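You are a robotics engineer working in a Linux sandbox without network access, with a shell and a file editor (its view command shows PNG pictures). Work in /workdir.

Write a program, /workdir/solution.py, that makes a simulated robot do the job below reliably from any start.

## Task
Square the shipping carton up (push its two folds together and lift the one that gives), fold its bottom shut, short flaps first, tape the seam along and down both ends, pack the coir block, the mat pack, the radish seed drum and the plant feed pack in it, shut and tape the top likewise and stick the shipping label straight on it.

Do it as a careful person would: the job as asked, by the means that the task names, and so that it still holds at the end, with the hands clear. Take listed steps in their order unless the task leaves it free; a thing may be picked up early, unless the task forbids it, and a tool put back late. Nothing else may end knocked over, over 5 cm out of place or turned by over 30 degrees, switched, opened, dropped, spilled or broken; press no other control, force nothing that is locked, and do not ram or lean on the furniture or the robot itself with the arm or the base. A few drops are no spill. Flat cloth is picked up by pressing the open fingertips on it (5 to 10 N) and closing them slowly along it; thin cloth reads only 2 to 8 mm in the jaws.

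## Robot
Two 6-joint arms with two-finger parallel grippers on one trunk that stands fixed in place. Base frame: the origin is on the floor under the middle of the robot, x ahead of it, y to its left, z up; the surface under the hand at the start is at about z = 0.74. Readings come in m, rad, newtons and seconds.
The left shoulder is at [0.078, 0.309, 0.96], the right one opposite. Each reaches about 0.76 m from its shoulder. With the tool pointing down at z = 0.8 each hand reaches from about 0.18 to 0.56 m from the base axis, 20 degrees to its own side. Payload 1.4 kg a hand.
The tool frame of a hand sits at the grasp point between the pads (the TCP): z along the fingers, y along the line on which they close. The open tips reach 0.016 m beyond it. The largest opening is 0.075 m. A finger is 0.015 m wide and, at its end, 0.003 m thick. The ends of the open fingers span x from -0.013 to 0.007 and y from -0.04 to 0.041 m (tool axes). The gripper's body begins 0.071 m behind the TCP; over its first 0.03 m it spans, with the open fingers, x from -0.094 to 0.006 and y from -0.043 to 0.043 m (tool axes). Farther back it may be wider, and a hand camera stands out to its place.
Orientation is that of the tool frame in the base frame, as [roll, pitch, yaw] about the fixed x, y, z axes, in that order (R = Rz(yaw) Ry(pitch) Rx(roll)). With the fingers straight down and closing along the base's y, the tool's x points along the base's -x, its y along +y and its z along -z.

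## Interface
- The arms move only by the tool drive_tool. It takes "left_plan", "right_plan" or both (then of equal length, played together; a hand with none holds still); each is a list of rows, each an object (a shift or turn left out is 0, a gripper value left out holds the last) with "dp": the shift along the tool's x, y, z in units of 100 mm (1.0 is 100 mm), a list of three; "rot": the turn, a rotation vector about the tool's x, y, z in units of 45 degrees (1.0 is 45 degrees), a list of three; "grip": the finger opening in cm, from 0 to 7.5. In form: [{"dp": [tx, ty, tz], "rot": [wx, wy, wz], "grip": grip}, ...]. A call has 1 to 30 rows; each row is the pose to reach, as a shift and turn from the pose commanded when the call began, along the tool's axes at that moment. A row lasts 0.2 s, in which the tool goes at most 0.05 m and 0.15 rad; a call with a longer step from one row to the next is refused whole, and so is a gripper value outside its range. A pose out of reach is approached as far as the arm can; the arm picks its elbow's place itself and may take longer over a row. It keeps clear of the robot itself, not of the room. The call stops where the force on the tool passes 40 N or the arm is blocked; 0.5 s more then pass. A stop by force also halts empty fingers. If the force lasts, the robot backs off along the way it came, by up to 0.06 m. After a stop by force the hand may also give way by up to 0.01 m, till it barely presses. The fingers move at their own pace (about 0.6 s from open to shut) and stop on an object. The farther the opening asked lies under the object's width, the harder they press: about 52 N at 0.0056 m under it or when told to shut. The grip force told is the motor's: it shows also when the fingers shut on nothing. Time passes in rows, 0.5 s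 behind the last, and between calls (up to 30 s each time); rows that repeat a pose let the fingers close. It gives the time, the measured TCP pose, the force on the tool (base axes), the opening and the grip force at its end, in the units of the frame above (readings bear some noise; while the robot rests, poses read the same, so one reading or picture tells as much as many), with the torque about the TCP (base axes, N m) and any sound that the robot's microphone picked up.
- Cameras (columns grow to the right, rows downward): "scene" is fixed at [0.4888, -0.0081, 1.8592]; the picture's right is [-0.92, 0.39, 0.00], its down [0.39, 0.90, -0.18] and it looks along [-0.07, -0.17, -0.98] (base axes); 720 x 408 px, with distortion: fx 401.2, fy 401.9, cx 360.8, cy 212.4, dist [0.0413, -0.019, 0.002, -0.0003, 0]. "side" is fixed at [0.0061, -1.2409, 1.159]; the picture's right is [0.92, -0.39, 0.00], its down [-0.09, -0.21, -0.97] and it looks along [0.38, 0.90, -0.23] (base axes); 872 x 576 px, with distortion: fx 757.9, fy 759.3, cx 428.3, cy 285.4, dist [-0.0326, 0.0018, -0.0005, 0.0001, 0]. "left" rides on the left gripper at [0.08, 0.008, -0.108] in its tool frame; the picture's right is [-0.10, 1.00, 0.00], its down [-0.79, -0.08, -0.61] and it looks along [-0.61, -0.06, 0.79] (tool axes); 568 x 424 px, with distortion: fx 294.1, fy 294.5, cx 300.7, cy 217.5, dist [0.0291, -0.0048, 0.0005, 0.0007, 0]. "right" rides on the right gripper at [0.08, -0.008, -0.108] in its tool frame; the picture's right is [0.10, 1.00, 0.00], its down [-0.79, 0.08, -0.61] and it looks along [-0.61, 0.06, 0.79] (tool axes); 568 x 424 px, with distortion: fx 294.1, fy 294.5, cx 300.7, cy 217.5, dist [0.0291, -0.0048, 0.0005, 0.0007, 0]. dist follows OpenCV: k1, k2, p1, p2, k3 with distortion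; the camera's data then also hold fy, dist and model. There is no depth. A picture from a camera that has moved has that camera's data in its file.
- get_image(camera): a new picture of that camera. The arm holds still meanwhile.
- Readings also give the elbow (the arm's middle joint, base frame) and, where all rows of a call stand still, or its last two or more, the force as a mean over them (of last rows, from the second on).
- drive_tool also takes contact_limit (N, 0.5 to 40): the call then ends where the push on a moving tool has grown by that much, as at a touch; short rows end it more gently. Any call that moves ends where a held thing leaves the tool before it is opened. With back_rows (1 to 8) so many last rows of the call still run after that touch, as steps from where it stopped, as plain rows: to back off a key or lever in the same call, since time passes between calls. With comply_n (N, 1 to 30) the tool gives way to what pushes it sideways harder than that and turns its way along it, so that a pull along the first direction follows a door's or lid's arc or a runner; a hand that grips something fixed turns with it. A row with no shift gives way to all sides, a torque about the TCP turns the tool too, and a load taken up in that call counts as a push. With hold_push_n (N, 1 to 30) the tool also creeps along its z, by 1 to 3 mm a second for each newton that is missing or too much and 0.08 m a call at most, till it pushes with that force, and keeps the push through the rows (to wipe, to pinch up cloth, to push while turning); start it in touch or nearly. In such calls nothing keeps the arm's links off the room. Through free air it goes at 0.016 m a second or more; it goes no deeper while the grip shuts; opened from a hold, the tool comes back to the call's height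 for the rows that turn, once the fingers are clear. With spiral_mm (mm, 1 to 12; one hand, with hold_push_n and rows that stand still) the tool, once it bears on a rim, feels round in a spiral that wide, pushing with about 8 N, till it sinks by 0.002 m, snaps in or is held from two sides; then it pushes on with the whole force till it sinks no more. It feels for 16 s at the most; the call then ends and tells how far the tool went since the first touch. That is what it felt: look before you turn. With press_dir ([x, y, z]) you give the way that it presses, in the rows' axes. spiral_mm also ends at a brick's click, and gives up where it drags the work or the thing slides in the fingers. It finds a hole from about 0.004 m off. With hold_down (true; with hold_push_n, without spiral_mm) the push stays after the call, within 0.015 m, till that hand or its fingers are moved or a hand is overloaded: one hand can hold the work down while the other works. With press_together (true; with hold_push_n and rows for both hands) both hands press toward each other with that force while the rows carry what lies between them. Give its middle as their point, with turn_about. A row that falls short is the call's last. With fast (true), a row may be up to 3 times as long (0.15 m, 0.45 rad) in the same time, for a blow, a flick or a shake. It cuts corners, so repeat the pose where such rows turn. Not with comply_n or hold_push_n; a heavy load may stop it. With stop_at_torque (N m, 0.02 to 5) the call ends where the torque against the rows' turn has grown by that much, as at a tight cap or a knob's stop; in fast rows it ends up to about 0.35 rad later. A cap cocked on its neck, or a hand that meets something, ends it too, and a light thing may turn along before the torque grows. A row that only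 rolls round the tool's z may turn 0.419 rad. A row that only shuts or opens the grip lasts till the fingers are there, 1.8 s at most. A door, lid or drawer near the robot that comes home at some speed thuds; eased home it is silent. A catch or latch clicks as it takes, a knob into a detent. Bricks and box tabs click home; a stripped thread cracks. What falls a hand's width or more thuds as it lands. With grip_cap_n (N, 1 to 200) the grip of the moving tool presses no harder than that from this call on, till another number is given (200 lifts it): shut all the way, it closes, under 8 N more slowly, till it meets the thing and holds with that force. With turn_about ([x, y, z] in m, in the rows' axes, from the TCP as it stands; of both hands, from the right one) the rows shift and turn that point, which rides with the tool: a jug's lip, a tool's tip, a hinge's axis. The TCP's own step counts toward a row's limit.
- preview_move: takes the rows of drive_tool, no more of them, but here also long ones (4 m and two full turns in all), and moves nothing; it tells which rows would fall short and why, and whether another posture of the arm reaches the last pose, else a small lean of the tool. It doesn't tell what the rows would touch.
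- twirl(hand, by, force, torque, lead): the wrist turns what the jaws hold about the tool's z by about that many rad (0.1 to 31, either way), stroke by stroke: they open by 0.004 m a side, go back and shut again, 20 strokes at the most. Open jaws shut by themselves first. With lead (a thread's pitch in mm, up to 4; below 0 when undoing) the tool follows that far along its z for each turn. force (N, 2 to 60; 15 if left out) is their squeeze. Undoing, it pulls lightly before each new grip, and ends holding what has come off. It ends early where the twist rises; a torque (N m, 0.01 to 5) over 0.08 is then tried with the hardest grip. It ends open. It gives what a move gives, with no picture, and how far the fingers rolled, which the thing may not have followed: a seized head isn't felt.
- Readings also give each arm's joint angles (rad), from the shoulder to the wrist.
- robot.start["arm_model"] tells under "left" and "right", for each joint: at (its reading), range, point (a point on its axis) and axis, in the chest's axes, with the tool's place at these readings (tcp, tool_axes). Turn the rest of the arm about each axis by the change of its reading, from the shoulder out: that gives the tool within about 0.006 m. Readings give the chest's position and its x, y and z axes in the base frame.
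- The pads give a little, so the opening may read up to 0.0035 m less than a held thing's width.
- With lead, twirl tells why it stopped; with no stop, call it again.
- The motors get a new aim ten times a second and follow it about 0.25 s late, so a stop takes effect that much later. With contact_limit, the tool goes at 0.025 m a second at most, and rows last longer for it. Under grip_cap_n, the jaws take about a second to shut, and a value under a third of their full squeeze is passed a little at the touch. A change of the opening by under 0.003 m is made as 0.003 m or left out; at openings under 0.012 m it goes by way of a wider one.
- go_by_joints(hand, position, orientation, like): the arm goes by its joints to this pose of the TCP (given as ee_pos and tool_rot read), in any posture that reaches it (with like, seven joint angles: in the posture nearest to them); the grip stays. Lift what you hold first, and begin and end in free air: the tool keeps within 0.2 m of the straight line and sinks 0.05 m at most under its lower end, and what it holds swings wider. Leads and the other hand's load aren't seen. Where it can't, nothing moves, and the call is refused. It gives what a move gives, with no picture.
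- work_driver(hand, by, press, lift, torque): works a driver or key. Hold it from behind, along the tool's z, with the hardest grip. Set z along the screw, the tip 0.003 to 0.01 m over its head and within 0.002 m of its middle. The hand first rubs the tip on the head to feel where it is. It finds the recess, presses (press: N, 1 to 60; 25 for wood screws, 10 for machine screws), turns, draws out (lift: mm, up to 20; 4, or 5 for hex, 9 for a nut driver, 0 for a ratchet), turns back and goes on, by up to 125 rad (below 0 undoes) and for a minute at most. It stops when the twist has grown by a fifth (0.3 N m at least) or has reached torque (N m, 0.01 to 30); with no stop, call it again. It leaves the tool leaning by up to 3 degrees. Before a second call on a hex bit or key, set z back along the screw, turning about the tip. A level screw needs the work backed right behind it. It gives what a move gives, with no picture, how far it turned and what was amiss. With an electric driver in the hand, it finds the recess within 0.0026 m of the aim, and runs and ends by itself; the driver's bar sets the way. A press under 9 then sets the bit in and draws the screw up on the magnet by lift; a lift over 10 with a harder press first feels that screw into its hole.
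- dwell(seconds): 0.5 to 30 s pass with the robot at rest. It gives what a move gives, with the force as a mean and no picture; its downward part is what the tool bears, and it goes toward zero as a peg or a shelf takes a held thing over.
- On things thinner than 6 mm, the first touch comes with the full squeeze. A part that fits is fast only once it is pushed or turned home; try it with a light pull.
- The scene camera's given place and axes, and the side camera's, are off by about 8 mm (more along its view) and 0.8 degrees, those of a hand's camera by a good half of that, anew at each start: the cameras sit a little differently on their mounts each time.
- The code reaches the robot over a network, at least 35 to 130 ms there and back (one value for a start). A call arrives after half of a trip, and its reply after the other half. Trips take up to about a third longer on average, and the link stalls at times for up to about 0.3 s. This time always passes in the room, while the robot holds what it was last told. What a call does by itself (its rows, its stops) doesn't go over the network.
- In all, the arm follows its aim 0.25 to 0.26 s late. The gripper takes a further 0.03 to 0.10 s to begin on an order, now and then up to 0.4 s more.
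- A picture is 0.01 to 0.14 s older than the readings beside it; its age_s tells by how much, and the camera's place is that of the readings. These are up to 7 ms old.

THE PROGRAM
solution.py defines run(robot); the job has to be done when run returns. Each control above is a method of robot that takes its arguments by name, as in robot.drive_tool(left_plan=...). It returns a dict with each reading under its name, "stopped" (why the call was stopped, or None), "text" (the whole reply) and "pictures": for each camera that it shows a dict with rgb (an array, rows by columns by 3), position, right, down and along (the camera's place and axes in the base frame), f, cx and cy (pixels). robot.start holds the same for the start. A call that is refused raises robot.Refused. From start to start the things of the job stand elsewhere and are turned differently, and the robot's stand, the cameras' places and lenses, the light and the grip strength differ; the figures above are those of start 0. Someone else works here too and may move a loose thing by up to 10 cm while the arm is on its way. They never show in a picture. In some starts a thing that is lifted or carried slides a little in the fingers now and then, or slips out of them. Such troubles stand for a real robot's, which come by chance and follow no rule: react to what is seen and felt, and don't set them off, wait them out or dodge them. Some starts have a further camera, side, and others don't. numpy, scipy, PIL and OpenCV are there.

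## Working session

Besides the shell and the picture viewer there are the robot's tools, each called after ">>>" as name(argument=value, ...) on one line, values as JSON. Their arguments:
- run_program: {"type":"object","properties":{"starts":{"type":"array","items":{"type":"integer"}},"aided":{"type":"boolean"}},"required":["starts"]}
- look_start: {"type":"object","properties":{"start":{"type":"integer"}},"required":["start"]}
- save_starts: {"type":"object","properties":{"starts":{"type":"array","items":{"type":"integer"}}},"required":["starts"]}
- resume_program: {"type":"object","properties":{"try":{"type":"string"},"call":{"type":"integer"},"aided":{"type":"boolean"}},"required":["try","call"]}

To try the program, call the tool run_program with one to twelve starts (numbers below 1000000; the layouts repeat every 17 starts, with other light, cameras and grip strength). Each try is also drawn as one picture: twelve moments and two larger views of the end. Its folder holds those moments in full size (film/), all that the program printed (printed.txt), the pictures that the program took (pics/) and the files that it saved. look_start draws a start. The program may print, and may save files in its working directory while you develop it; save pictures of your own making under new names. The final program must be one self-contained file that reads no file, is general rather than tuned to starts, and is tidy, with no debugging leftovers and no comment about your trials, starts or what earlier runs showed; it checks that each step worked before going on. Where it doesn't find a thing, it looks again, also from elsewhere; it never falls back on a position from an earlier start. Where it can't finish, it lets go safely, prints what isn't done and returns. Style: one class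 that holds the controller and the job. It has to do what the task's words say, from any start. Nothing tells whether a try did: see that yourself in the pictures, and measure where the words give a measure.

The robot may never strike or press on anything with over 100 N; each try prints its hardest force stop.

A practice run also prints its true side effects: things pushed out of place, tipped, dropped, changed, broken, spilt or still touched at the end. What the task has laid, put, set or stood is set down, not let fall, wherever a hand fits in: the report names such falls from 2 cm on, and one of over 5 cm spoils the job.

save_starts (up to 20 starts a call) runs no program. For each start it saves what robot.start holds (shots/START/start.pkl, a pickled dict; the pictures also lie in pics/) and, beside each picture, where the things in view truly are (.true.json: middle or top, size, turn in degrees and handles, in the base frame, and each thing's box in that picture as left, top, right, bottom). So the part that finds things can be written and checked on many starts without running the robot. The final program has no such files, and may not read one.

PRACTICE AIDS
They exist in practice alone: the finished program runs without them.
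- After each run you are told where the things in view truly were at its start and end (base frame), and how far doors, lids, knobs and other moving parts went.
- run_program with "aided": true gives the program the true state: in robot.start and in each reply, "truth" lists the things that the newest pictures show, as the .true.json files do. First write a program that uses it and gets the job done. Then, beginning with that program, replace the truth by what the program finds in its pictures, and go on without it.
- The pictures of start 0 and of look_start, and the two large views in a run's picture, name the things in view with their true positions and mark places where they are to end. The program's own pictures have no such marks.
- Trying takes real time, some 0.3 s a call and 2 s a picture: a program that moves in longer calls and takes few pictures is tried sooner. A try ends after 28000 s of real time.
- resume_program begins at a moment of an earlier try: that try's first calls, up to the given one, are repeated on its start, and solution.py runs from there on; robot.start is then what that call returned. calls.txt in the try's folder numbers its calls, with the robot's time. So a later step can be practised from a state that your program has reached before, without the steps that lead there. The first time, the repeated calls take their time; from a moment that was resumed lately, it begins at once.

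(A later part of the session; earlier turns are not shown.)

```bash
cd /workdir && cat src/60_carton.py src/70_tape.py
```

```text
    # ------------------------------------------------------------ squaring and turning the carton

    def square_up(self):
        """Pushes the two folds together, lifts the one that gives, and bends the creases far enough to stay square."""
        carton = self.things["carton"]
        u, yaw = carton.R[:, 0], heading(carton.R[:, 0])
        fold = vec(*carton.p[:2], self.table_z + CARD) - (LENGTH + WIDTH * cos(carton.angle)) / 2 * u

        def corner(angle):
            return fold + (LENGTH + WIDTH * cos(angle)) * u + WIDTH * sin(angle) * Z

        def stop(angle, push=ZERO, off=ZERO):
            return by_tip(fold - 0.003 * u + off, leaning(yaw, 30 + angle / 8, yaw + 90), 0.0, push)

        def astride(angle, push=ZERO, off=ZERO):
            """One finger lies on the back wall, the other pushes the corner."""
            tilt = np.interp(angle, (10, 45, 110, 150), (10, 25, 28, 15))
            R, drop = leaning(yaw, -tilt, yaw + 90) @ rot(Y, -min(angle / 3, 15)), 0.06 * sin(tilt)
            beyond = max(-drop * sin(tilt) / cos(tilt), (CARD - (drop - CARD) * cos(angle)) / sin(angle))
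            point = corner(angle) + (beyond - 0.03 * cos(tilt)) * u + (CARD - drop / 2) * Z - TIP_RADIUS * R[:, 2]
            return by_tip(point + off, R, 0.06, push)

        def beside(angle, push=ZERO, off=ZERO):
            R = leaning(yaw, 3, yaw + 90) @ rot(Y, -min(angle / 3, 15))
            return by_tip(corner(angle) + (0.003 + angle / 15000) * u - 0.003 * Z + off, R, 0.0, push)

        def bend(hold, angles, down=0.0):
            forces = [max(4, 0 if down else 190 / angle) * unit(fold - corner(angle)) for angle in angles]
            self.move(0.05, left=[stop(angle, -(f @ u) * u - 3 * Z) for angle, f in zip(angles, forces)],
                      right=[hold(angle, f - down * angle / 100 * Z) for angle, f in zip(angles, forces)])

        self.travel(left=stop(2, off=0.05 * Z - 0.015 * u), right=beside(2, off=0.05 * Z + 0.015 * u))
        self.move(0.05, left=[stop(2, -Z, -0.015 * u), stop(2, 3 * u - 2 * Z)], right=[beside(1, -Z, 0.015 * u), beside(1, -3 * u - Z)])
        force = 26
        self.move(0.04, left=stop(2, force * u - 3 * Z), right=beside(2, -force * u))
        self.move(0.02, right=beside(11, -force * u))
        bend(beside, (20, 30, 45, 60, 75, 85))
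        self.move(0.1, left=stop(2, -2 * Z), right=[beside(angle, off=off * u) for angle, off in ((75, 0), (60, 0), (45, 0), (30, 0.005), (25, 0.03))])
        self.move(0.1, right=[beside(25, off=0.03 * u + 0.06 * Z), astride(40, off=0.03 * (u + Z))], hold=2)
        self.move(0.06, right=[astride(28, off=0.018 * u), astride(20, off=0.01 * u)])
        bend(astride, (30, 45, 60, 75, 90, 100), 4)
        self.shift("left", 0.17 * Z - 0.12 * u)
        self.move(0.05, hold=2, right=[astride(angle, -u - 5 * Z) for angle in (112, 124, 136)])
        self.move(0.06, right=[astride(angle, off=off * (u + Z)) for angle, off in ((130, 0), (110, 0.003), (95, 0.006), (85, 0.012), (80, 0.04))])
        self.things["carton"] = changed(carton, angle=85, p=(fold + corner(85)) / 2)

    def carry_carton(self, end, spot, yaw):
        """Takes the carton by a long flap of one end and stands it at a spot with that end up."""
        carton, plans = self.things["carton"], []
        opening, plates = end * carton.R[:, 1], carton_plates(carton)
        points = np.vstack([corners(plate) for plate in plates.values()])
        axis, tip = unit(np.cross(opening, Z)), np.arccos(min(opening[2], 1)) / DEG
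        for wall, turn in product(("front", "back"), wrap(yaw - heading(carton.R[:, 0]) + vec(0, 180))):
            if carton.R[2] @ plates[wall].centre < -0.03:
                continue
            stages = []
            for raised, part, lift, sag in ((0, 0, 0, tip / 7), (0.3, 0.1, 0.01, 5 + tip / 13), (0.65, 0.3, 0.015, 8),
                                            (0.8, 0.6, 0.015, 5), (0.9, 1, 0.008, 5), (1, 1, -0.002, 0)):
                R = rot(Z, part * turn) @ rot(axis, raised * tip) @ carton.R
                p = vec(*carton.p[:2] + part * (spot - carton.p[:2]), self.table_z + lift - (points @ R[2]).min())
                stages.append(changed(carton, p=p, R=R, flaps={**carton.flaps, (wall, end): -sag}))
            flaps = [placed([carton_plates(stage)[wall, end]], stage.p, stage.R)[0] for stage in stages]
            slant, flip = (a[:, None] for a in grid(range(-60, 61, 10), (0, 180)))
            R = np.array([flap.axes for flap in flaps]) @ rot(Z, slant) @ rot(X, 90 * end) @ rot(Z, flip)
            p = np.array([flap.centre + end * (FLAP / 2 - 0.015) * flap.axes[:, 1] for flap in flaps])
            for hand in SIDE:
                try:
                    plans.append((self.rate(hand, p, R, 0.04, (slant[:, 0] / 50) ** 2 + abs(turn) / 180,
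                                            ignore=("carton", "arm"))[0], hand, stages))
                except Trouble:
                    continue
        best, hand, stages = min(plans, key=lambda plan: plan[0].cost)
        first = best.ways[0]
        self.stow(OTHER[hand])
        self.travel(**{hand: Way(first.p + 0.05 * opening, first.R, 0.04)})
        self.move(0.06, **{hand: first})
        self.set_grip(hand, 0)
        self.move(0.1, **{hand: best.ways[1:]})
        self.set_grip(hand, 0.04)
        self.shift(hand, 0.045 * Z)
        self.things["carton"] = stages[-1]

    def tumble(self):
        """Squeezes the carton between its long walls and gives it a quarter turn: two fingertips drive, the left hand is the pivot."""
        carton = self.things["carton"]
        frame = rot(Z, WORK_YAW + wrap(heading(carton.R[:, 2]) - 90 - WORK_YAW, 180))
        across, turns = frame[:, 1], vec(0, 0, 20, 45, 70, 90, 90)
        points = np.vstack([corners(plate) for plate in carton_plates(carton).values()])
        lows = (rot(across, turns) @ carton.R @ points.T)[:, 2].min(1) - vec(0, 0.02, 0.02, 0.02, 0.02, 0.02, -0.002)
        middles = vec(*carton.p[:2], self.table_z) - lows[:, None] * Z
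        reach = (WIDTH / 2 + CARD + TIP_RADIUS) * across
        start, first, last = (a[:, None] for a in grid(range(50, 81, 5), *[range(0, 31, 5)] * 2))
        slant = first + (last - first) * np.linspace(0, 1, len(turns)) ** 3
        R = frame @ rot(Y, start + turns) @ rot(X, -90) @ rot(Y, slant)
        drive = self.rate("right", middles - reach - R @ TIP, R, 0.06, ((slant / 15) ** 2).mean(1), ignore=("carton", "arm"))[0]
        R = frame @ leaning(*(a[:, None] + 0 * turns for a in grid(range(-90, -40, 10), range(40, 90, 10), range(0, 360, 30))))
        normal = -across @ R[:, 0]
        effort = (4 * normal[:, 1]) ** 2 + (3 * normal[:, 0] - 0.6) ** 2
        pivot = self.rate("left", middles + reach - R @ TIP, R, 0.0, effort, ignore=("carton", "arm"))[0]
        log('turn', start[drive.index], first[drive.index], last[drive.index], normal[pivot.index])

        def ways(steps, force=0.0, off=0.0):
            return {hand: [Way(way.p + off * SIDE[hand] * across, way.R, grip, -force * SIDE[hand] * across) for way in plan.ways[steps]]
                    for hand, plan, grip in (("left", pivot, 0.0), ("right", drive, 0.06))}

        self.travel(**{hand: way[0] for hand, way in ways(slice(1), off=0.025).items()})
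        self.settle(*SIDE)
        self.move(0.04, **ways(slice(1), 10))
        self.pic('side')
        self.move(0.08, **ways(slice(1, 4), 10)); self.pic('side')
        self.move(0.08, **ways(slice(4, None), 10)); self.pic('side')
        self.move(0.04, **ways(slice(-1, None)))
        self.move(0.06, **ways(slice(-1, None), off=0.025))
        self.things["carton"] = changed(carton, p=middles[-1] + 0.002 * Z, R=rot(across, 90) @ carton.R)

    # ------------------------------------------------------------ folding

    def lid(self):
        """The upper face of the standing carton: its middle, and axes along the seam (away), to its left and up."""
        carton = self.things["carton"]
        yaw = WORK_YAW + wrap(heading(carton.R[:, 0]) - WORK_YAW, 180)
        p, R = carton.p + (HEIGHT + CARD) / 2 * Z, rot(Z, yaw)
        return Record(p=p, R=R, yaw=yaw, end=1 if carton.R[2, 1] > 0 else -1, at=lambda *local: p + R @ vec(*local))

    def wall_toward(self, way):
        carton = self.things["carton"]
        return max(WALLS, key=lambda wall: way @ carton.R @ carton_plates(carton)[wall].axes[:, 2])

    def with_flap(self, wall, angle):
        carton = self.things["carton"]
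        return changed(carton, flaps={**carton.flaps, (wall, self.lid().end): angle})

    def on_flap(self, wall, angle, radius=0.055, off=0.0):
        """Where a fingertip is that touches a flap folded by angle, and the way that it pushes."""
        carton, end = self.with_flap(wall, angle), self.lid().end
        flap = placed([carton_plates(carton)[wall, end]], carton.p, carton.R)[0]
        return flap.centre + flap.axes @ vec(0, end * (radius - FLAP / 2), 0.006 + off), -flap.axes[:, 2]

    def fold_pair(self, walls, deepest, force, way_at):
        """Both hands lead opposite flaps round their creases in step, pushing as hard as the card needs."""
        angle = 0
        for _ in range(14):
            target = min(angle + (22 if angle else 12), deepest)
            ways = {hand: way_at(hand, target) for hand in SIDE}
            pushes = {hand: force * min(target / 25, 1) * self.on_flap(wall, (angle + 2 * target) / 3, 0)[1] for hand, wall in walls.items()}
            self.move(0.05, **{hand: ways[hand]._replace(push=pushes[hand]) for hand in SIDE})
            reached = []
            for hand, wall in walls.items():
                hinge, inward = self.on_flap(wall, 0, 0, -0.006)
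                arm = self.on_flap(wall, target)[0] + self.pose(hand).p - ways[hand].p - hinge
                reached.append(np.arctan2(arm @ inward, arm[2]) / DEG + 6)
            angle = max(1, np.mean(reached))
            log('   fold', round(target), np.round(reached), force)
            force = np.clip(force + np.clip((target - angle) / 10, -1, 1.5), 2, 16)
            if angle > deepest - 5:
                self.pic('side')
                return force
        raise Trouble("the flaps do not fold")

    def fold_flaps(self, deepest, seconds):
        """Folds the flaps on the left and right and holds them there a while, since the card springs back.

        Each flap starts between open jaws, where the outer pad pushes it without sliding.
        """
        walls = {hand: self.wall_toward(side * Y) for hand, side in SIDE.items()}
        short = walls["left"] in ("left", "right")

        def way_at(hand, angle, off=0.0, up=0.0):
            inward, side = heading(self.on_flap(walls[hand], 0)[1]), SIDE[hand]
            tilt = np.interp(angle, (100, 150), (18, 3)) if short else np.interp(angle, (15, 50), (18, 48))
            grip = np.interp(angle, (92, 110) if short else (40, 60), (0.04, 0)) * (up < 0.05)
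            R = leaning(inward, tilt, inward + 90 * side) @ rot(Y, angle / 12 - 22)
            apart = ZERO if short else 0.015 * min(angle / 45, 1) * rot(Z, inward - 90)[:, 0]
            return by_tip(self.on_flap(walls[hand], angle, 0.06, off - 0.003)[0] + up * Z - grip / 2 * side * R[:, 1] + apart, R, grip)

        self.travel(**{hand: way_at(hand, 0, 0.015, 0.045) for hand in SIDE})
        self.move(0.06, **{hand: way_at(hand, 0, 0.015) for hand in SIDE})
        self.fold_pair(walls, deepest, 4.5 if short else 6.5, way_at)
        self.robot.dwell(seconds=seconds)
        self.move(0.08, **{hand: [way_at(hand, 0.7 * deepest)._replace(grip=0.0), way_at(hand, deepest / 3, up=0.06)] for hand in SIDE})
        for wall in walls.values():
            self.things["carton"] = changed(self.with_flap(wall, 0.6 * deepest), angle=88)

    def hold_flaps(self):
        """The left hand presses both long flaps down, one finger on each."""
        lid, carton = self.lid(), self.things["carton"]
        walls = [self.wall_toward(side * lid.R[:, 1]) for side in (1, -1)]
        start = np.mean([carton.flaps[wall, lid.end] for wall in walls])

        def way_at(angle, force, up=0.0):
            a, b = (self.on_flap(wall, angle, 0.058)[0] for wall in walls)
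            return by_tip((a + b) / 2 - 0.03 * lid.R[:, 0] + up * Z, lid.R @ leaning(0, 25, 0), min(norm(a - b) - 0.004, 0.075), -force * Z)

        self.travel(left=way_at(start, 0, 0.03)._replace(grip=0.075))
        self.move(0.04, left=[way_at(angle, 20 * (angle - start) / (90 - start)) for angle in np.linspace(start, 90, 4)])

    # ------------------------------------------------------------ taping

    def take_gun(self, grasp):
        gun, arm = self.things["gun"], self.arms["right"]
        way = Way(gun.p + gun.R @ grasp.p, gun.R @ grasp.R, 0.06)
        self.travel(right=way._replace(p=way.p + 0.07 * Z))
        self.move(0.06, right=way)
        self.settle("right")
        self.set_grip("right", 0)
        del self.things["gun"]
        arm.held = np.c_[(GUN_BALLS[:, :3] - grasp.p) @ grasp.R, GUN_BALLS[:, 3]]
        arm.weight, arm.weight_at, arm.contact = 4.6, (vec(0.11, 0.015, 0) - grasp.p) @ grasp.R, (ROLLER - grasp.p) @ grasp.R
        self.shift("right", 0.07 * Z, 0.08)

    def lay_gun(self, gun, grasp):
        arm, way = self.arms["right"], Way(gun.p + gun.R @ grasp.p, gun.R @ grasp.R)
        self.travel(right=way._replace(p=way.p + 0.07 * Z))
        self.move(0.05, right=way)
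        arm.held, arm.weight, arm.contact = np.zeros((0, 4)), 0.0, TIP
        self.move(right=way._replace(push=-2 * Z))
        self.set_grip("right", 0.06)
        self.things["gun"] = gun
        self.shift("right", 0.07 * Z)

    def parking_place(self):
        """A place for the gun where the hand can take it from either side."""
        gun = self.things["gun"]
        yaw, dx, dy = grid(range(0, 360, 10), *[np.linspace(-0.15, 0.15, 11)] * 2)
        R = rot(Z, yaw)
        p = gun.p + 0.1 * (gun.R - R)[..., 0] + np.c_[dx, dy, 0 * dx]
        poses = [(p + R @ grasp.p + up * Z, R @ grasp.R) for grasp in (PLAIN_GRASP, WORKING_GRASP) for up in (0, 0.07)]
        rooms = np.min([true_inverse(*pose, "right", self.arms["right"].error)[1] for pose in poses], 0)
        q = true_inverse(*poses[2], "right", self.arms["right"].error)[0]
        k = np.argmax(np.minimum(rooms, 0.3) - np.hypot(dx, dy) - 0.2 * (q[:, 5] < 0))
        return changed(gun, p=p[k], R=R[k])

    def gun_at(self, point, lean, push=ZERO):
        """The hand's pose that has the roller's axis at a point in the lid's axes and the handle leaning ahead."""
        lid = self.lid()
        R = lid.R @ rot(Y, -lean) @ np.column_stack([-Z, X, -Y])
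        return Way(lid.at(*point) - R @ (ROLLER - WORKING_GRASP.p), R @ WORKING_GRASP.R, None, lid.R @ push)

    def roller(self):
        lid, pose = self.lid(), self.pose("right")
        return (pose.p + pose.R @ self.arms["right"].contact - lid.p) @ lid.R

    def land_roller(self, start, at, force):
        """Lifts the roller and sets it down farther along its track. Pressed round a corner, the soft arm would jump off."""
        point, _, inward, lean = tape_track(at)
        self.move(0.05, right=[self.gun_at(p - 0.007 * way, leans) for p, _, way, leans in map(tape_track, np.linspace(start, at, 3))])
        for _ in range(3):
            miss = point - self.roller()
            log('   hover', miss)
            if norm(miss - (miss @ inward) * inward) < 0.005:
                break
            self.settle("right")
        self.move(0.04, right=[self.gun_at(point + 0.004 * inward, lean), self.gun_at(point, lean, force * inward)])
        log('   landed', self.roller())

    def roll_tape(self, at, until):
        """Presses the roller along a straight part of its track, making up for the drag of the tape."""
        extra = ZERO
        for _ in range(20):
            target = min(at + np.clip((until - at) / 2, 0.013, 0.028), until)
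            point, ahead, inward, lean = tape_track(target)
            self.move(0.05, right=self.gun_at(point, lean, ahead + (5 - inward[2]) * inward + extra))
            miss = point - self.roller()
            at = target - max(0, miss @ ahead - 0.004)
            extra = np.clip(extra + vec(35, 50, 70) * (miss - (miss @ inward) * inward), -4, 4)
            log('   roll', target, at, self.roller(), extra.round(1))
            if at > until - 0.001:
                return
        raise Trouble("the tape gun does not move on")

    def lift_off(self, hand, height=0.03):
        aim = self.aim(hand)
        self.move(0.06, **{hand: [Way(aim.p, aim.R), Way(aim.p + height * Z, aim.R)]})

    def tape_seam(self):
        """Lays one strip up the far wall, along the seam and down the near wall, and cuts it by leaning the gun back."""
        lid = self.lid()
        self.travel(right=self.gun_at((0.15, 0, 0), -5))
        self.move(0.08, right=self.gun_at((0.14, 0, -0.05), -5))
        self.land_roller(-0.178, -0.17, 5)
        self.roll_tape(-0.17, -0.138)
        self.land_roller(-0.135, -0.114, 2.5)
        self.land_roller(-0.114, -0.093, 5)
        self.roll_tape(-0.093, -0.04)
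        self.lift_off("left", 0.02)
        R = leaning(lid.yaw - 90, 45, lid.yaw + 90)
        self.travel(left=by_tip(lid.at(0, 0.058, 0.03), R, 0.07))
        self.move(0.05, left=by_tip(lid.at(0, 0.058, 0.004), R, 0.07, -15 * Z))
        self.roll_tape(-0.04, 0.093)
        self.land_roller(0.096, 0.117, 2.5)
        self.land_roller(0.117, 0.14, 5)
        self.roll_tape(0.14, 0.172)
        end = tape_track(0.172)[0]
        for lean in (38, 30, 22, 14, 5, -5):
            blade = max(0, 0.023 * cos(lean) - 0.012 * sin(lean) - ROLLER_RADIUS)
            self.move(0.05, right=self.gun_at(end - blade * X, lean, 3 * X - Z))
            if "snap" in str(self.reading.get("heard")):
                break
        self.move(0.06, right=[self.gun_at(point, lean) for point in (end, end - 0.03 * X, (-0.15, 0, 0.05))])
        self.lift_off("left")
```

```bash
cd /workdir && cat src/75_goods.py src/78_label.py; cat dev.py j3.py j4.py j5.py
```

```text
    # ------------------------------------------------------------ the goods

    def raised(self, hand, way, height):
        """The pose so much higher, with the fingers pointing outward as far as the arm needs to get there."""
        p = way.p + height * Z
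        R = rot(unit(np.cross(p - arm_foot(hand), Z)), np.arange(0, 60, 3)) @ way.R
        return way._replace(p=p, R=R[np.argmax(true_inverse(p, R, hand, self.arms[hand].error)[1] > 0.15)])

    def pinch(self, hand, name, offset=0.0, best_tilt=0, leeway=40):
        """The best pose to pinch one of the goods near its top; hold is the pose once the pads have squared it."""
        good, size = self.things[name], GOODS[name]
        yaw, tilt, skew, sway = grid(range(0, 360, 15 if "drum" in name else 90 if size[0] == size[1] else 180),
                                     range(-20, 71, 5), (0,) if "drum" in name else range(-30, 31, 10), range(-16, 17, 8))
        yaw = yaw + heading(good.R[:, 0])
        tip = good.p + rot(Z, yaw)[..., 0] * (tilt / 7000 - offset)[:, None] + (size[2] - 0.009 - np.abs(sway) / 3000)[:, None] * Z
        R = rot(Z, yaw + skew) @ rot(X, sway) @ leaning(0, tilt, 0)
        cost = ((tilt - best_tilt) ** 2 + (2.5 * skew) ** 2 + (5 * sway) ** 2) / leeway ** 2
        best = self.rate(hand, (tip - R @ TIP)[:, None], R[:, None], 0.075, cost, ("table",), (name, "arm"), ample=0.015, spare=0.2)[0]
        k = best.index
        return changed(best, hand=hand, hold=by_tip(tip[k], leaning(yaw[k], tilt[k], yaw[k])))

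    def pick(self, name, hand, way):
        good, arm, size = self.things[name], self.arms[hand], GOODS[name]
        self.travel(**{hand: self.raised(hand, way, 0.05)._replace(grip=0.075)})
        self.move(0.06, **{hand: way})
        self.settle(hand)
        self.set_grip(hand, 0, 12)
        if abs(self.gap(hand) - size[1]) > 0.008:
            raise Trouble(f"the {name} is not in the fingers")
        del self.things[name]
        balls = good.p + np.linspace(-0.5, 0.5, 3)[:, None] * (size[0] - size[1]) * good.R[:, 0] + size[2] / 2 * Z
        arm.held = np.c_[(balls - way.p) @ way.R, [0.6 * size[1]] * 3]
        self.move(0.08, **{hand: self.raised(hand, way, 0.06)})

    def release(self, name, hand, good):
        self.set_grip(hand, GOODS[name][1] + 0.01)
        self.arms[hand].held = np.zeros((0, 4))
        self.things[name] = good

    def relocate(self, name, spots, cost):
        """Sets one of the goods down at one of the spots; cost tells how bad each is for a hand."""
        good, pinch = self.things[name], cheapest(lambda hand: self.pinch(hand, name), SIDE)
        hand, hold = pinch.hand, pinch.hold
        k, turn = grid(range(len(spots)), range(-60, 61, 20))
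        turns = rot(Z, heading(spots[k] - arm_foot(hand)) - heading(-hold.R[:, 0]) + turn)
        put = self.rate(hand, (spots[k] + turns @ (hold.p - good.p))[:, None], (turns @ hold.R)[:, None], 0.075,
                        cost(hand)[k] + (turn / 90) ** 2, ("table",), (name, "arm"), ample=0.02)[0]
        way = put.ways[0]
        self.stow(OTHER[hand])
        self.pick(name, hand, pinch.ways[0])
        self.travel(**{hand: self.raised(hand, way, 0.05)})
        self.move(0.05, **{hand: way._replace(push=-Z)})
        self.release(name, hand, changed(good, p=spots[k[put.index]], R=turns[put.index] @ good.R))
        self.move(**{hand: self.raised(hand, way, 0.05)})

    def free_spots(self, name):
        x, y = grid(np.arange(0.2, 0.8, 0.025), np.arange(-0.7, 0.71, 0.025))
        spots = np.c_[x, y, 0 * x + self.table_z]
        gap = np.min([box_distance(spots + 0.02 * Z, box) for other, thing in self.things.items() if other != name
                      for box in solid(thing)], 0)
        return spots[(gap > GOODS[name][0] / 2 + 0.035) & (x > 0.27)]

    def slot_pose(self, hand, name, slot):
        """How the hand gets lowest over a place in the carton, whose opening is hardly larger than it."""
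        lid, size = self.lid(), GOODS[name]
        oblong = size[0] > size[1]
        yaw, skew, tilt, sway, offset, fall = grid((90, 270) if oblong else range(0, 360, 90), (0,) if oblong else range(-40, 41, 20),
                                                   range(-15, 16, 5), range(-12, 13, 4), (0.015, 0.028) if oblong else (0,), (0.006, 0.013, 0.02, 0.03))
        R = lid.R @ leaning(yaw + skew, tilt, yaw + skew) @ rot(X, sway)
        p = slot + (2 * CARD + fall + size[2] / 2)[:, None] * Z + apply(R, offset[:, None] * X + (0.009 - size[2] / 2) * Z - TIP)
        best = self.rate(hand, p[:, None] + vec(0, 0.02, 0.04, 0.065)[:, None] * Z, np.repeat(R[:, None], 4, 1), size[1] + 0.004,
                         (fall / 0.015) ** 2 + (sway / 20) ** 2 + (tilt / 20) ** 2 + (skew / 60) ** 2, ignore=(name, "arm"), ample=0.01, spare=0.12)[0]
        log('   slot', [a[best.index].item() for a in (yaw, skew, tilt, sway, offset, fall)])
        return changed(best, tilt=tilt[best.index], offset=offset[best.index])

    def pack(self, name, slot):
        good = self.things[name]
        hand = min(SIDE, key=lambda hand: norm(good.p - arm_foot(hand)))
        if norm((good.p - arm_foot(hand))[:2]) > 0.49:
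            spots = self.free_spots(name)
            self.relocate(name, spots, lambda hand: ((norm((spots - arm_foot(hand))[:, :2]) - 0.36) / 0.08) ** 2 + 3 * norm(spots - good.p))
            self.find_goods()
            return self.pack(name, slot)
        put = self.slot_pose(hand, name, slot)
        pick = self.pinch(hand, name, put.offset, put.tilt, 12)
        self.stow(OTHER[hand])
        self.pick(name, hand, pick.ways[0])
        entry = self.raised(hand, put.ways[0], HEIGHT + FLAP)
        self.travel(**{hand: entry})
        self.move(0.08, **{hand: put.ways[-1]})
        self.settle(hand)
        self.move(0.04, **{hand: put.ways[0]})
        self.pic(hand)
        self.release(name, hand, changed(good, p=slot + 2 * CARD * Z, R=rot(Z, heading(put.ways[0].R[:, 0]))))
        self.move(0.08, **{hand: [put.ways[-1], entry]})

    # ------------------------------------------------------------ the label

    @staticmethod
    def peel_poses(middle, R, bend, azimuth, flip):
        """Tool poses that pinch the end of a flat label, bent up by bend, and peel it off."""
        bend, azimuth, flip = (np.reshape(a, (-1, 1)) for a in (bend, azimuth, flip))
        chord = (bend + 10 * cos(bend)) * vec(0.03, 0.19, 0.4, 0.7, 1, 1)
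        span = LABEL[0] - vec(0.013, 0.015, 0.015, 0.014, 0.013, 0.013)
        tip = np.stack([LABEL[0] / 2 - span * cos(chord), -np.clip(azimuth / 2400, -0.022, 0.022) + 0 * chord,
                        span * sin(chord) + vec(0, 0, 0, 0, 0, 0.04)], -1)
        tool = R @ rot(Y, bend + 0 * chord) @ rot(Z, azimuth) @ np.column_stack([Y, Z, X]) @ rot(Z, flip)
        return middle + tip @ R.T - tool @ TIP, tool

    def label_plan(self, hand, place):
        """A grasp that serves both at the feeder and on the carton."""
        feeder = self.things["feeder"]

        def plan(grasp):
            bend = np.arange(20, 71, 5)
            cost = ((bend - 35) / 25) ** 2 + (grasp[0] / 60) ** 2
            take, put = (self.rate(hand, *self.peel_poses(middle, R, bend, *grasp), 0.02, cost, (name,), ("arm",))[0] for middle, R, name
                         in ((feeder.p + feeder.R @ vec(-0.026, 0, FEEDER[2]), feeder.R, "feeder"), (place, self.lid().R, "carton")))
            return Record(cost=take.cost + put.cost, hand=hand, take=take.ways, put=put.ways)

        return cheapest(plan, product(range(-60, 61, 15), (0, 180)))

    def press_pose(self, hand, points):
        """Poses of two fingertips that press on points of the lid."""
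        way, tilt, flip = (a[:, None] for a in grid(range(-120, 121, 15), range(0, 61, 10), (0, 180)))
        R = self.lid().R @ leaning(way, tilt + np.zeros(len(points)), way + flip)
        return self.rate(hand, points + 0.003 * Z - R @ TIP, R, 0.036, (sin(way) ** 2 + (tilt / 40) ** 2)[:, 0], ("carton",))[0].ways

    def stick_label(self):
        """One hand peels the label off and rolls it onto the carton; the other holds it there and presses it on."""
        lid, feeder = self.lid(), self.things["feeder"]
        place = lid.at(0, 0.02, CARD / 2)
        plan = cheapest(lambda hand: self.label_plan(hand, place), SIDE)
        hand, other, first = plan.hand, OTHER[plan.hand], plan.take[0]
        self.stow(other)
        self.travel(**{hand: Way(first.p - 0.03 * feeder.R[:, 0], first.R, 0.04)})
        self.move(0.04, **{hand: first})
        self.settle(hand)
        self.move(0.04, **{hand: plan.take[1]._replace(grip=0.012)})
        self.set_grip(hand, 0)
        self.move(0.04, **{hand: plan.take[2:]})
        last = plan.take[-1]
        loose = feeder.p + feeder.R @ vec(0.02, 0, FEEDER[2] + 0.06)
        self.arms[hand].held = np.r_[(loose - last.p) @ last.R, 0.045][None]
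        self.travel(**{hand: plan.put[-1]})
        self.settle(hand)
        self.lab()
        self.move(0.03, **{hand: plan.put[-2:0:-1]})
        self.lab()
        self.arms[hand].held = np.zeros((0, 4))
        above, way = self.press_pose(other, place + 0.03 * lid.R[:, 0] + vec(0.03, 0)[:, None] * Z)
        self.travel(**{other: above._replace(grip=0.036)})
        self.move(0.05, **{other: [way, way._replace(push=-10 * Z)]})
        self.lab()
        self.set_grip(hand, 0.015)
        self.shift(hand, -0.04 * lid.R[:, 0], 0.03)
        self.lab()
        self.stow(hand)
        self.lift_off(other, 0.015)
        self.lab()
        dabs = self.press_pose(other, place + np.linspace(0.05, -0.05, 9)[:, None] * lid.R[:, 0])
        self.move(0.07, **{other: [Way(way.p + up * Z, way.R, None, -force * Z) for way in dabs
                                   for up, force in ((0.01, 0), (0, 0), (0, 9), (0, 0), (0.01, 0))]})
        self.lift_off(other)
        self.lab()


# ======== DEV ========
import pickle, time, traceback, zlib
LOG = None
def log(*a):
    global LOG
    if LOG is None: LOG = open('log.txt', 'w')
    print(*[np.round(x, 3).tolist() if isinstance(x, (np.ndarray, float)) else x for x in a], file=LOG, flush=True)
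class Spy:
    def __init__(s, robot): s.r = robot; s.n = 0; s.T = {}; s.start = robot.start; s.Refused = robot.Refused; s.rec = []; s.now = {}; s.take(robot.start); s.fake = type(robot).__name__ == 'Fake'
    def take(s, r):
        s.now = {t['name'].replace('shipping carton ', ''): t for t in r.get('truth') or []}; s.T.update(s.now)
    def __getattr__(s, k):
        def f(**kw):
            s.n += 1; r = getattr(s.r, k)(**kw); s.take(r); return r
        return f
class Dev(Packer):
    def send(s, paths, options):
        try: super().send(paths, options)
        except Trouble: s.tell(paths); raise
    def play(s, states, **o):
        super().play(states, **o); s.tell(states)
    def tell(s, paths):
            l = s.reading; o = ''
            for h in paths:
                a, b = s.pose(h), s.aim(h); i = lambda v: ','.join(str(int(round(x))) for x in v)
                o += f" {h[0].upper()} {i(a.p * 1000)} e{i((a.p - b.p) * 1000)} r{norm(unspin(a.R @ b.R.T)) / DEG:.0f} F{i(l[h + '_ft_force'])} g{1000 * s.gap(h):.0f}"
                A = s.arms[h]; s.robot.rec.append((s.robot.n, h, A.q, s.joints(h), A.slack, A.bias, A.lag.copy(), A.weight, A.push))
            for g in GOODS:
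                if g not in s.things and g in s.robot.now and len(s.things) > 5: t = s.robot.now[g]; o += f" [{i(np.array(t['centre']) * 1000)} t{t['tilt']}]"
            log(f" {s.robot.n} {l['clock']:.0f}s{o}")
            for k, v in l.items():
                if not (k.startswith(('left_', 'right_', 'chest')) or k in ('text', 'clock', 'pictures', 'truth', 'arm_model') or 'joints allow' in k or 'stopped in' in k or v is None or v == 'rip'): log('    !', k, ':', v)
            s.box()
    def box(s):
        T = s.robot.T; f = lambda k: '%d' % T[k]['now'] if k in T else '.'
        o = ' '.join(e[0] + ':' + ','.join(f(f'{w} {e} flap') for w in ('left', 'right', 'front', 'back')) for e in ('bottom', 'top')) + ' w' + f('left wall' if 'left wall' in T else 'right wall')
        b = T.get('shipping carton')
        if b: o += f" {b['centre']} y{b['yaw']:.0f} t{b['tilt']}"
        if T and o != getattr(s, '_o', None): log('      box', o)
        s._o = o
    def look(s, camera):
        v = super().look(camera); s.keep(v); return v
    def keep(s, v):
        if not s.robot.fake: open(f'view{s.robot.n:04d}_{v.camera}.pk', 'wb').write(zlib.compress(pickle.dumps((changed(v, tints=None, maps={}), s.state())), 1))
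    def pic(s, *cs):
        for c in cs:
            try: s.robot.get_image(camera=c)
            except s.robot.Refused: pass
        s.box()
    def state(s): return {k: v for k, v in vars(s).items() if k not in ('robot', 'first_views', 'reading')} | {'reading': {k: v for k, v in s.reading.items() if k.startswith(('left_', 'right_', 'clock'))}}
    def mark(s, name):
        log('==', name, s.robot.n); open(f'mark_{name}.pk', 'wb').write(zlib.compress(pickle.dumps((s.robot.n, name, s.state(), s.robot.T))))
    def truth(s, *only):
        T = s.robot.T
        for n, k in [('green tape gun', 'gun'), ('label feeder', 'feeder'), ('leaflet', 'leaflet')] + [(g, g) for g in GOODS]:
            if n not in T or only and k not in only: continue
            t = T[n]; R = rot(Z, t['yaw'] + 90 * (k in ('feeder', 'leaflet'))); p = vec(*t['centre'][:2], t['foot_top_z'][0])
            s.things[k] = Record(kind=k, p=vec(*t['handles'][0]) if k == 'gun' else p - R @ vec(0.0965 * (k == 'leaflet'), 0, 0), R=R)
    def true_flat(s):
        t = s.robot.T['shipping carton']; R = rot(Z, t['yaw']); s.table_z = t['foot_top_z'][0]
        return Record(kind='carton', angle=2, flaps={}, R=R, p=vec(*t['centre'][:2], s.table_z + 0.006) + 0.075 * R[:, 0])
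    def true_carton(s):
        """least-squares carton pose from the parts that truth lists"""
        T = {}
        for cam in ('side', 'scene'):
            try: s.look(cam) if cam == 'scene' else s.robot.get_image(camera=cam); T |= s.robot.now
            except s.robot.Refused: pass
        s.robot.now = T; s.box(); old = s.things['carton']; w = T.get('left wall') or T.get('right wall')
        c = changed(old, angle=w['now'] if w else 180 - T['back wall']['now'] if 'back wall' in T else old.angle, flaps=dict(old.flaps)); names = {w: w + ' wall' for w in WALLS} | {'front': 'shipping carton'}
        for w, (e, n) in product(WALLS, ((-1, 'bottom'), (1, 'top'))):
            names[w, e] = f'{w} {n} flap'
            if names[w, e] in T: c.flaps[w, e] = T[names[w, e]]['now']
        P = carton_plates(c); L = [(P[k].centre, T[n]['centre']) for k, n in names.items() if n in T]; f = T['shipping carton']
        L += [(P['front'].centre + vec(0, -.045, .0765), T[k]['top']) for k in ('inside',) if k in T]
        if len(L) < 4: L += [(P['front'].centre + .3 * X, f['centre'] + .3 * (rot(Z, f['yaw'])[:, 0] if abs(old.R[2, 0]) < .5 else old.R[:, 0])), (P['front'].centre + .02 * Y, f['centre'] + .02 * old.R[:, 1])]
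        a, b = map(np.array, zip(*L)); c.R = Rotation.align_vectors(b - b.mean(0), a - a.mean(0))[0].as_matrix(); c.p = b.mean(0) - c.R @ a.mean(0)
        log('   carton', c.p, 'yaw %.1f' % heading(c.R[:, 0]), 'up', c.R[2], 'moved', c.p - old.p, 'fit %d %.4f' % (len(L), np.abs(a @ c.R.T + c.p - b).max()))
        return c
    def fold_pair(s, walls, deepest, force, way_at):
        if not s.robot.fake: return super().fold_pair(walls, deepest, force, way_at)
        for a in np.linspace(0, deepest, 5): s.move(**{h: way_at(h, a) for h in SIDE}); log(ball_gap(s.balls('left'), s.balls('right')), *[s.clearance(h, s.balls(h), ignore=('carton', 'arm'), extra=solid(s.with_flap(walls[h], a))) for h in SIDE])
        return force
    def find_carton(s):
        if not s.robot.fake: s.things['carton'] = s.true_carton()
        return s.things['carton']
    def rate(s, hand, *a, **k):
        r = super().rate(hand, *a, **k); log(f'   rate {hand} #{r[0].index} cost {r[0].cost:.1f} gap {r[0].gap:.3f} room {r[0].room:.2f}'); return r
    def pair(s, left, right):
        r = Packer.pair(left, right); log(f'   pair cost {r.cost:.1f} gap {r.gap:.3f}', *[f'{x.gap:.3f}/{x.room:.2f}' for x in (r.left, r.right)]); return r
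    def aided_start(s):
        s.truth(); s.stow('left', 'right'); V = [s.look('scene')]; s.truth(); s.things['carton'] = s.true_flat()
        for h in SIDE:
            for w in s.survey_poses(h, 12): s.travel(**{h: w}); V.append(s.look(h)); s.truth()
            s.stow(h)
        if not s.robot.fake: log('cal', s.calibrate(V, 1e-5)); del s._dbg
    def steps(s, *named):
        names = [n for n, f in named]
        for n, f in named[names.index(s.begin) + 1 if s.begin in names else 0:]: f(); s.mark(n)
def run(robot):
    t0 = time.time(); spy = Spy(robot)
    if 'STATE' in globals():
        s = Dev.__new__(Dev); spy.n, s.begin, st, T = pickle.loads(zlib.decompress(STATE)); st.pop('begin', 0); vars(s).update(st); s.robot = spy; spy.T = T | ({} if spy.fake else spy.T)
        if spy.fake:
            for h in SIDE: robot.setp(h, *s.arms[h].command); robot.st[h + '_finger_gap'] = s.gap(h)
    else:
        s = Dev(spy); s.begin = None
        for v in s.first_views: s.keep(v)
    try: job(s)
    except Exception as e:
        if spy.fake: raise
        log('EXC', repr(e), [f.name + ':%d' % f.lineno for f in traceback.extract_tb(e.__traceback__)]); s.pic('side', 'scene')
    finally:
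        pickle.dump(spy.rec, open('rec.pkl', 'wb')); log('real', round(time.time() - t0), 'cpu', round(time.process_time()))
def _rt(s, run, until):
    if not s.robot.fake: return Packer.roll_tape(s, run, until)
    for at in np.linspace(run, until, 3): t = tape_track(at); s.move(right=s.gun_at(t[0], t[3])); log(at, ball_gap(s.balls('left'), s.balls('right')), s.clearance('right', s.balls('right'), ignore=('carton', 'arm')))
Dev.roll_tape = _rt
def _fg(s):
    if not s.robot.fake: s.pic('side', 'scene'); s.truth(*GOODS)
Dev.find_goods = _fg
def _rel(s, name, hand, good):
    a = s.robot.T[name]; Packer.release(s, name, hand, good); b = s.robot.T[name]; log('   released', name, a['centre'], a['tilt'], '->', b['centre'], b['tilt'], b['yaw'], 'want', good.p)
Dev.release = _rel
def _pick(s, name, hand, way):
    s._w = GOODS[name][1]; log('   pick', name, hand, 'tilt %.0f' % (np.arccos(-way.R[2, 2].clip(-1, 1)) / DEG)); Packer.pick(s, name, hand, way)
Dev.pick = _pick
def _sg(s, hand, opening, force=200):
    Packer.set_grip(s, hand, opening, force)
    if s.robot.fake and opening == 0 and force < 100: s.reading[hand + '_finger_gap'] = s.robot.r.st[hand + '_finger_gap'] = getattr(s, "_w", 0)
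Dev.set_grip = _sg
def _lab(s):
    s.pic('side'); t=s.robot.T['shipping label']; log('   label',t['centre'],t['yaw'],t['tilt'],t.get('foot_top_z'))
Dev.lab=_lab
def job(s):
    F=s.find_carton
    def park():
        s.stow('left'); g=s.parking_place(); log('park',g.p,heading(g.R[:,0])); s.take_gun(PLAIN_GRASP); s.lay_gun(g,PLAIN_GRASP); s.pic('scene')
        if not s.robot.fake: s.truth('gun'); log(s.things['gun'].p,heading(s.things['gun'].R[:,0]))
    def gun():
        s.take_gun(WORKING_GRASP); s.travel(right=s.gun_at(.15,0,-5)); s.pic('side')
    s.steps(('cal',s.aided_start),('sq',lambda:(s.square_up(),F())),('park',park),('t1',lambda:(s.carry_carton(-1,vec(.42,-.02),-90),F())),
      ('short',lambda:(s.fold_flaps(138,30),F())),('t2',lambda:(s.carry_carton(-1,WORK_SPOT,WORK_YAW),F())),('long',lambda:(s.fold_flaps(92,30),F())),('hold',lambda:(s.stow('right'),s.hold_flaps(),F())),('gun',gun))
def job(s):
    F=s.find_carton
    def pack(n,al,ac):
        def f():
            c=s.things['carton']; R=rot(Z,wrap(heading(c.R[:,0]),180)%180-90); p=c.p+R@vec(ac,al,0); p[2]=s.table_z
            s.pack(n,p); F()
        return n[:3],f
    s.steps(('t3',lambda:(s.carry_carton(1,vec(.40,0),-90),F())),pack('mat pack',.066,-.012),pack('coir block',-.066,-.015),pack('radish seed drum',0,.028),pack('plant feed pack',0,-.034),
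      ('short2',lambda:(s.fold_flaps(136,15),F())),('t4',lambda:(s.carry_carton(1,WORK_SPOT,WORK_YAW),F())),('long2',lambda:(s.fold_flaps(92,10),F())))
def job(s):
    lid=s.lid()
    def tape():
        g=s.things['gun']; s.take_gun(WORKING_GRASP); s.tape_seam(); s.stow('left'); s.lay_gun(g,WORKING_GRASP)
    s.steps(('tape2',tape),('label',lambda:(s.stick_label(),s.look_at(lid.p,-Z,.25))))
```

```bash
cd /workdir && cat mk rs L tl; cat dry.py off.py det.py
```

```text
#!/bin/bash
# mk STARTS|- job files : builds the dev solution.py and dry-runs it
cd /workdir; cat src/[0-8]*.py > lib.py; cat lib.py dev.py ${@:2} > solution.py; [ $1 = - ] && python3 -m py_compile solution.py || ./dry.py $1 2>&1 | tail -${TAIL:-6}
#!/usr/bin/env python3
# rs RUN MARK : writes st.py (state for a resume) and tells the call number
import sys,pickle,glob,zlib
d=glob.glob(f'/workdir/runs/{sys.argv[1]}*')[0]; b=open(f'{d}/mark_{sys.argv[2]}.pk','rb').read()
open('/workdir/st.py','w').write(f'STATE={b!r}\n'); print(d,'call',pickle.loads(zlib.decompress(b))[0])
#!/bin/bash
# L [mark] : compact log of the last run + montage
CROP=${CROP:-250,80,680,460} W=${W:-330} C=${C:-4} N=${N:-8} ./show $1 | uniq | grep -v "^   rate\|^   pair" | cut -c1-${CUT:-220}
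#!/bin/bash
# tl LOG : compact taping log
grep -E "^   (roll|hover|landed)|snap" $1 | sed -E 's/   roll [-0-9.]+ [-0-9.]+ (\[[^]]*\]).*/\1/; s/.*heard : .*snap.*/SNAP/; s/0\.//g; s/   hover /h/; s/   landed /L/' | paste -sd' ' | sed 's/, /,/g'
#!/usr/bin/env python3
"""dry.py [start] : runs solution.py on a purely kinematic stand-in"""
import sys,os,runpy,pickle,json,glob
exec(open('/workdir/src/00_geometry.py').read())
class Fake:
    class Refused(Exception): pass
    def __init__(s,n):
        s.start=pickle.load(open(f'/workdir/shots/{n}/start.pkl','rb'))
        s.start['truth']=sum([json.load(open(f))['things'] for f in glob.glob(f'/workdir/shots/{n}/pics/*.true.json')],[])
        s.st=dict(s.start); s.calls=0
    def setp(s,h,p,R):
        s.st[h+'_ee_pos']=list(p); s.st[h+'_tool_rot']=list(Rotation.from_matrix(R).as_euler('xyz'))
    def drive_tool(s,left_plan=None,right_plan=None,**kw):
        s.calls+=1
        for h,pl in (('left',left_plan),('right',right_plan)):
            if not pl: continue
            p=np.array(s.st[h+'_ee_pos']); R=Rotation.from_euler('xyz',s.st[h+'_tool_rot']).as_matrix(); a=np.zeros(3); B=np.eye(3)
            for r in pl:
                a1=np.array(r.get('dp',[0,0,0]))/10; B1=spin(np.array(r.get('rot',[0,0,0]))*np.pi/4)
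                if np.linalg.norm(a1-a)>0.05 or np.linalg.norm(unspin(B.T@B1))>0.15: raise s.Refused('step')
                a,B=a1,B1
                if 'grip' in r: s.st[h+'_finger_gap']=r['grip']/100
            s.setp(h,p+R@a,R@B)
        s.st['clock']=round(s.st['clock']+0.5+0.2*len(left_plan or right_plan),1)
        return dict(s.st)
    def go_by_joints(s,hand,position,orientation,like=None):
        s.setp(hand,np.array(position),Rotation.from_euler('xyz',orientation).as_matrix()); return dict(s.st)
    def dwell(s,seconds): return dict(s.st)
    def get_image(s,camera): return {'pictures':s.start['pictures'],'stopped':None,'truth':s.start['truth']}
os.makedirs('/tmp/dry',exist_ok=True); os.chdir('/tmp/dry')
for n in sys.argv[1].split(','):
    f=Fake(int(n)); runpy.run_path('/workdir/solution.py')['run'](f); print('dry ok',n,f.calls,f.st['clock'],open('log.txt').read().split('\n')[-2])
"""offline helpers: from off import *"""
import glob,os,json,sys
os.chdir('/workdir')
exec(compile(''.join(open(f).read() for f in sorted(glob.glob('src/[0-8]*.py')))+open('dev.py').read(),'/workdir/lib.py','exec'))
os.system('rm -f v/a.png; cat src/[0-8]*.py dev.py > lib.py')
np.set_printoptions(precision=3,suppress=True,linewidth=200)
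def log(*a): print(*[np.round(x,3).tolist() if isinstance(x,(np.ndarray,float)) else x for x in a])
def load(f):
    v,st=pickle.loads(zlib.decompress(open(f,'rb').read())); s=Packer.__new__(Packer); vars(s).update(st)
    for a in s.arms.values(): a.error=np.r_[a.error,0][:13]
    v.open=v.open.astype(np.float32); v.tints=relative_tints(v,s.table_z); v.maps={}
    return s,v
def views(d,cam=''): return sorted(glob.glob(f'runs/{d}/view*{cam}.pk'))
def shot(n):
    return Packer(Record(start=pickle.load(open(f'shots/{n}/start.pkl','rb'))))
def truth(n): return {t['name']:t for f in glob.glob(f'shots/{n}/pics/*.true.json') for t in json.load(open(f))['things']}
def mont(ims,cols,w,out='v/a.png'):
    ims=[cv2.resize(i,(w,int(i.shape[0]*w/i.shape[1])),interpolation=cv2.INTER_AREA if w<i.shape[1] else cv2.INTER_CUBIC) for i in ims]; h=max(i.shape[0] for i in ims)
    ims=[np.pad(i,((0,h-i.shape[0]),(0,0),(0,0))) for i in ims]; ims+=[ims[0]*0]*(-len(ims)%cols)
    cv2.imwrite(out,np.vstack([np.hstack(ims[i:i+cols]) for i in range(0,len(ims),cols)])[...,::-1])
def masked(v):
    im=v.rgb.copy(); cv2.drawContours(im,cv2.findContours(v.open,cv2.RETR_LIST,cv2.CHAIN_APPROX_NONE)[0],-1,(0,255,255),1); return im
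def dots(im,P,col=(255,0,0),r=1):
    for p in np.reshape(P,(-1,2)): cv2.circle(im,np.round(p*16).astype(int).tolist(),int(r*16),col,-1,cv2.LINE_AA,4)
    return im
def text(im,t): cv2.putText(im,str(t),(4,22),0,0.7,(255,255,0),2); return im
def scene(n):
    """a Dev controller for a layout, filled from truth, arms stowed"""
    s=shot(n); s.__class__=Dev; T={k.replace('shipping carton ',''):t for k,t in truth(n).items()}
    s.robot=Record(T=T,fake=True); s.truth(); s.table_z=min(t['foot_top_z'][0] for t in T.values() if 'foot_top_z' in t)
    if 'shipping carton' in T: s.things['carton']=s.true_flat()
    for h in SIDE: s.arms[h].q=vec(-75*DEG,-.35,2,.9,np.pi/2,0)
    return s
from off import *
FF={};SC={}
for n in map(int,sys.argv[1:]):
    s=shot(n); v=s.first_views[2]; g=scene(n); F=FF[n]={}
    for k in ['leaflet','carton','table','feeder','gun',*GOODS]:
        allowed=lambda p:(np.abs((p-F['table'].p)@F['table'].R)[:,:2]<TABLE/2-.03).all(1) if 'table' in F else p[:,0]>0
        w=without(v,[b for m,t in F.items() if t.score>.6 and m in ('leaflet','feeder','gun')+('carton',)*(k=='table') for b in solid(changed(t,kind=m,angle=2,flaps={}))])
        f=F[k]=search([w],LOOKS[k],g.table_z+{'gun':.029,'carton':.008}.get(k,0),allowed,range(-60,61,8) if k in('leaflet','table') else range(0,360,15))
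        if f.score and (f.seen>.75 or k in('table','leaflet')):
            e=norm((f.p-g.things[k].p)[:2])*1000 if k in g.things else -1
            if k=='table': e=99*(abs(wrap(heading(f.R[:,0])-heading(F['leaflet'].R[:,0]),180))>12 or abs((F['leaflet'].p-f.p)@F['leaflet'].R[:,0]-.11)>.08)
            SC.setdefault(k,[]).append((round(f.score*100),n,'T' if 0<=e<50 else '?' if e<0 else 'F'))
for k,a in SC.items():
    f=lambda c:[f'{x[0]}@{x[1]}' for x in sorted(a) if x[2]==c]
    print(k[:8],len(f('T')),'true',*f('T')[:4],'| unk',len(f('?')),*f('?')[:4],'| false',*f('F')[::-1][:5])
pickle.dump(FF,open('/tmp/ff.pk','wb'))
```

```bash
cd /workdir && cat show; cat b.py; ls runs; ls runs/052*; ls runs/046*| head -40; python3 b.py 0 2 8 9 11 32 2>&1 | tail -3
```

```text
#!/bin/bash
# show [from-mark] : log of the last run + montage of its side pictures
d=$(./last $S); sed -n "/== ${1:-NONE}/,\$p" $d/log.txt | grep . || cat $d/log.txt
rm -f v/a.png; ./mont.py v/a.png ${C:-4} ${W:-380} $(ls $d/pics/*${CAM:-side}.png | grep -v /000_ | tail -${N:-8} | sed "s/$/:${CROP:-0,0,2000,2000}/")
from off import *
FF=pickle.load(open('/tmp/ff.pk','rb')); ims=[]
for n in map(int,sys.argv[1:]):
    s=shot(n); v=s.first_views[2]
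    y,x=np.meshgrid(np.linspace(.85,-.95,330),np.linspace(1.1,-.1,220))
    im=sample(v.rgb,project(v,np.stack([x,y,0*x+.745],-1))).copy()
    for k,f in FF[n].items():
        if f.score: P=f.p+LOOKS[k][0][1][-24:]@f.R.T; P=on_level(v,project(v,P),.745); dots(im,np.c_[.85-P[:,1],1.1-P[:,0]]*183,(255,0,0) if k!='table' else (0,255,255),1.5 if k=='table' else .4)
    ims.append(text(im,n))
mont(ims,4,330)
002_start0
003_start0
004_start0
005_start1
005_start15
005_start5
006_start5
007_start5
008_start5
009_start5
010_start5
011_start5
012_start5
013_start5
014_start5
015_start5
016_start17
016_start19
016_start24
016_start25
016_start26
016_start28
016_start5
017_start5
018_start22
019_start5
020_start5
021_start5
022_start5
023_start5
024_start5
025_start5
026_start5
027_start5
028_start5
029_start5
030_start5
031_start5
032_start5
033_start5
034_start5
035_start5
036_start5
037_start5
038_start5
039_start5
040_start5
041_start5
042_start5
043_start5
044_start5
045_start5
046_start5
047_start5
048_start5
049_start5
050_start5
051_start5
052_start5
calls.txt
film
film.png
log.txt
mark_label.pk
mark_tape2.pk
pics
printed.txt
rec.pkl
solution.py
view0471_right.pk
calls.txt
film
film.png
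log.txt
mark_coi.pk
mark_long2.pk
mark_mat.pk
mark_pla.pk
mark_rad.pk
mark_short2.pk
mark_t4.pk
pics
printed.txt
rec.pkl
solution.py
view0281_scene.pk
view0306_scene.pk
view0332_scene.pk
view0357_scene.pk
view0371_scene.pk
view0380_scene.pk
view0394_scene.pk
```

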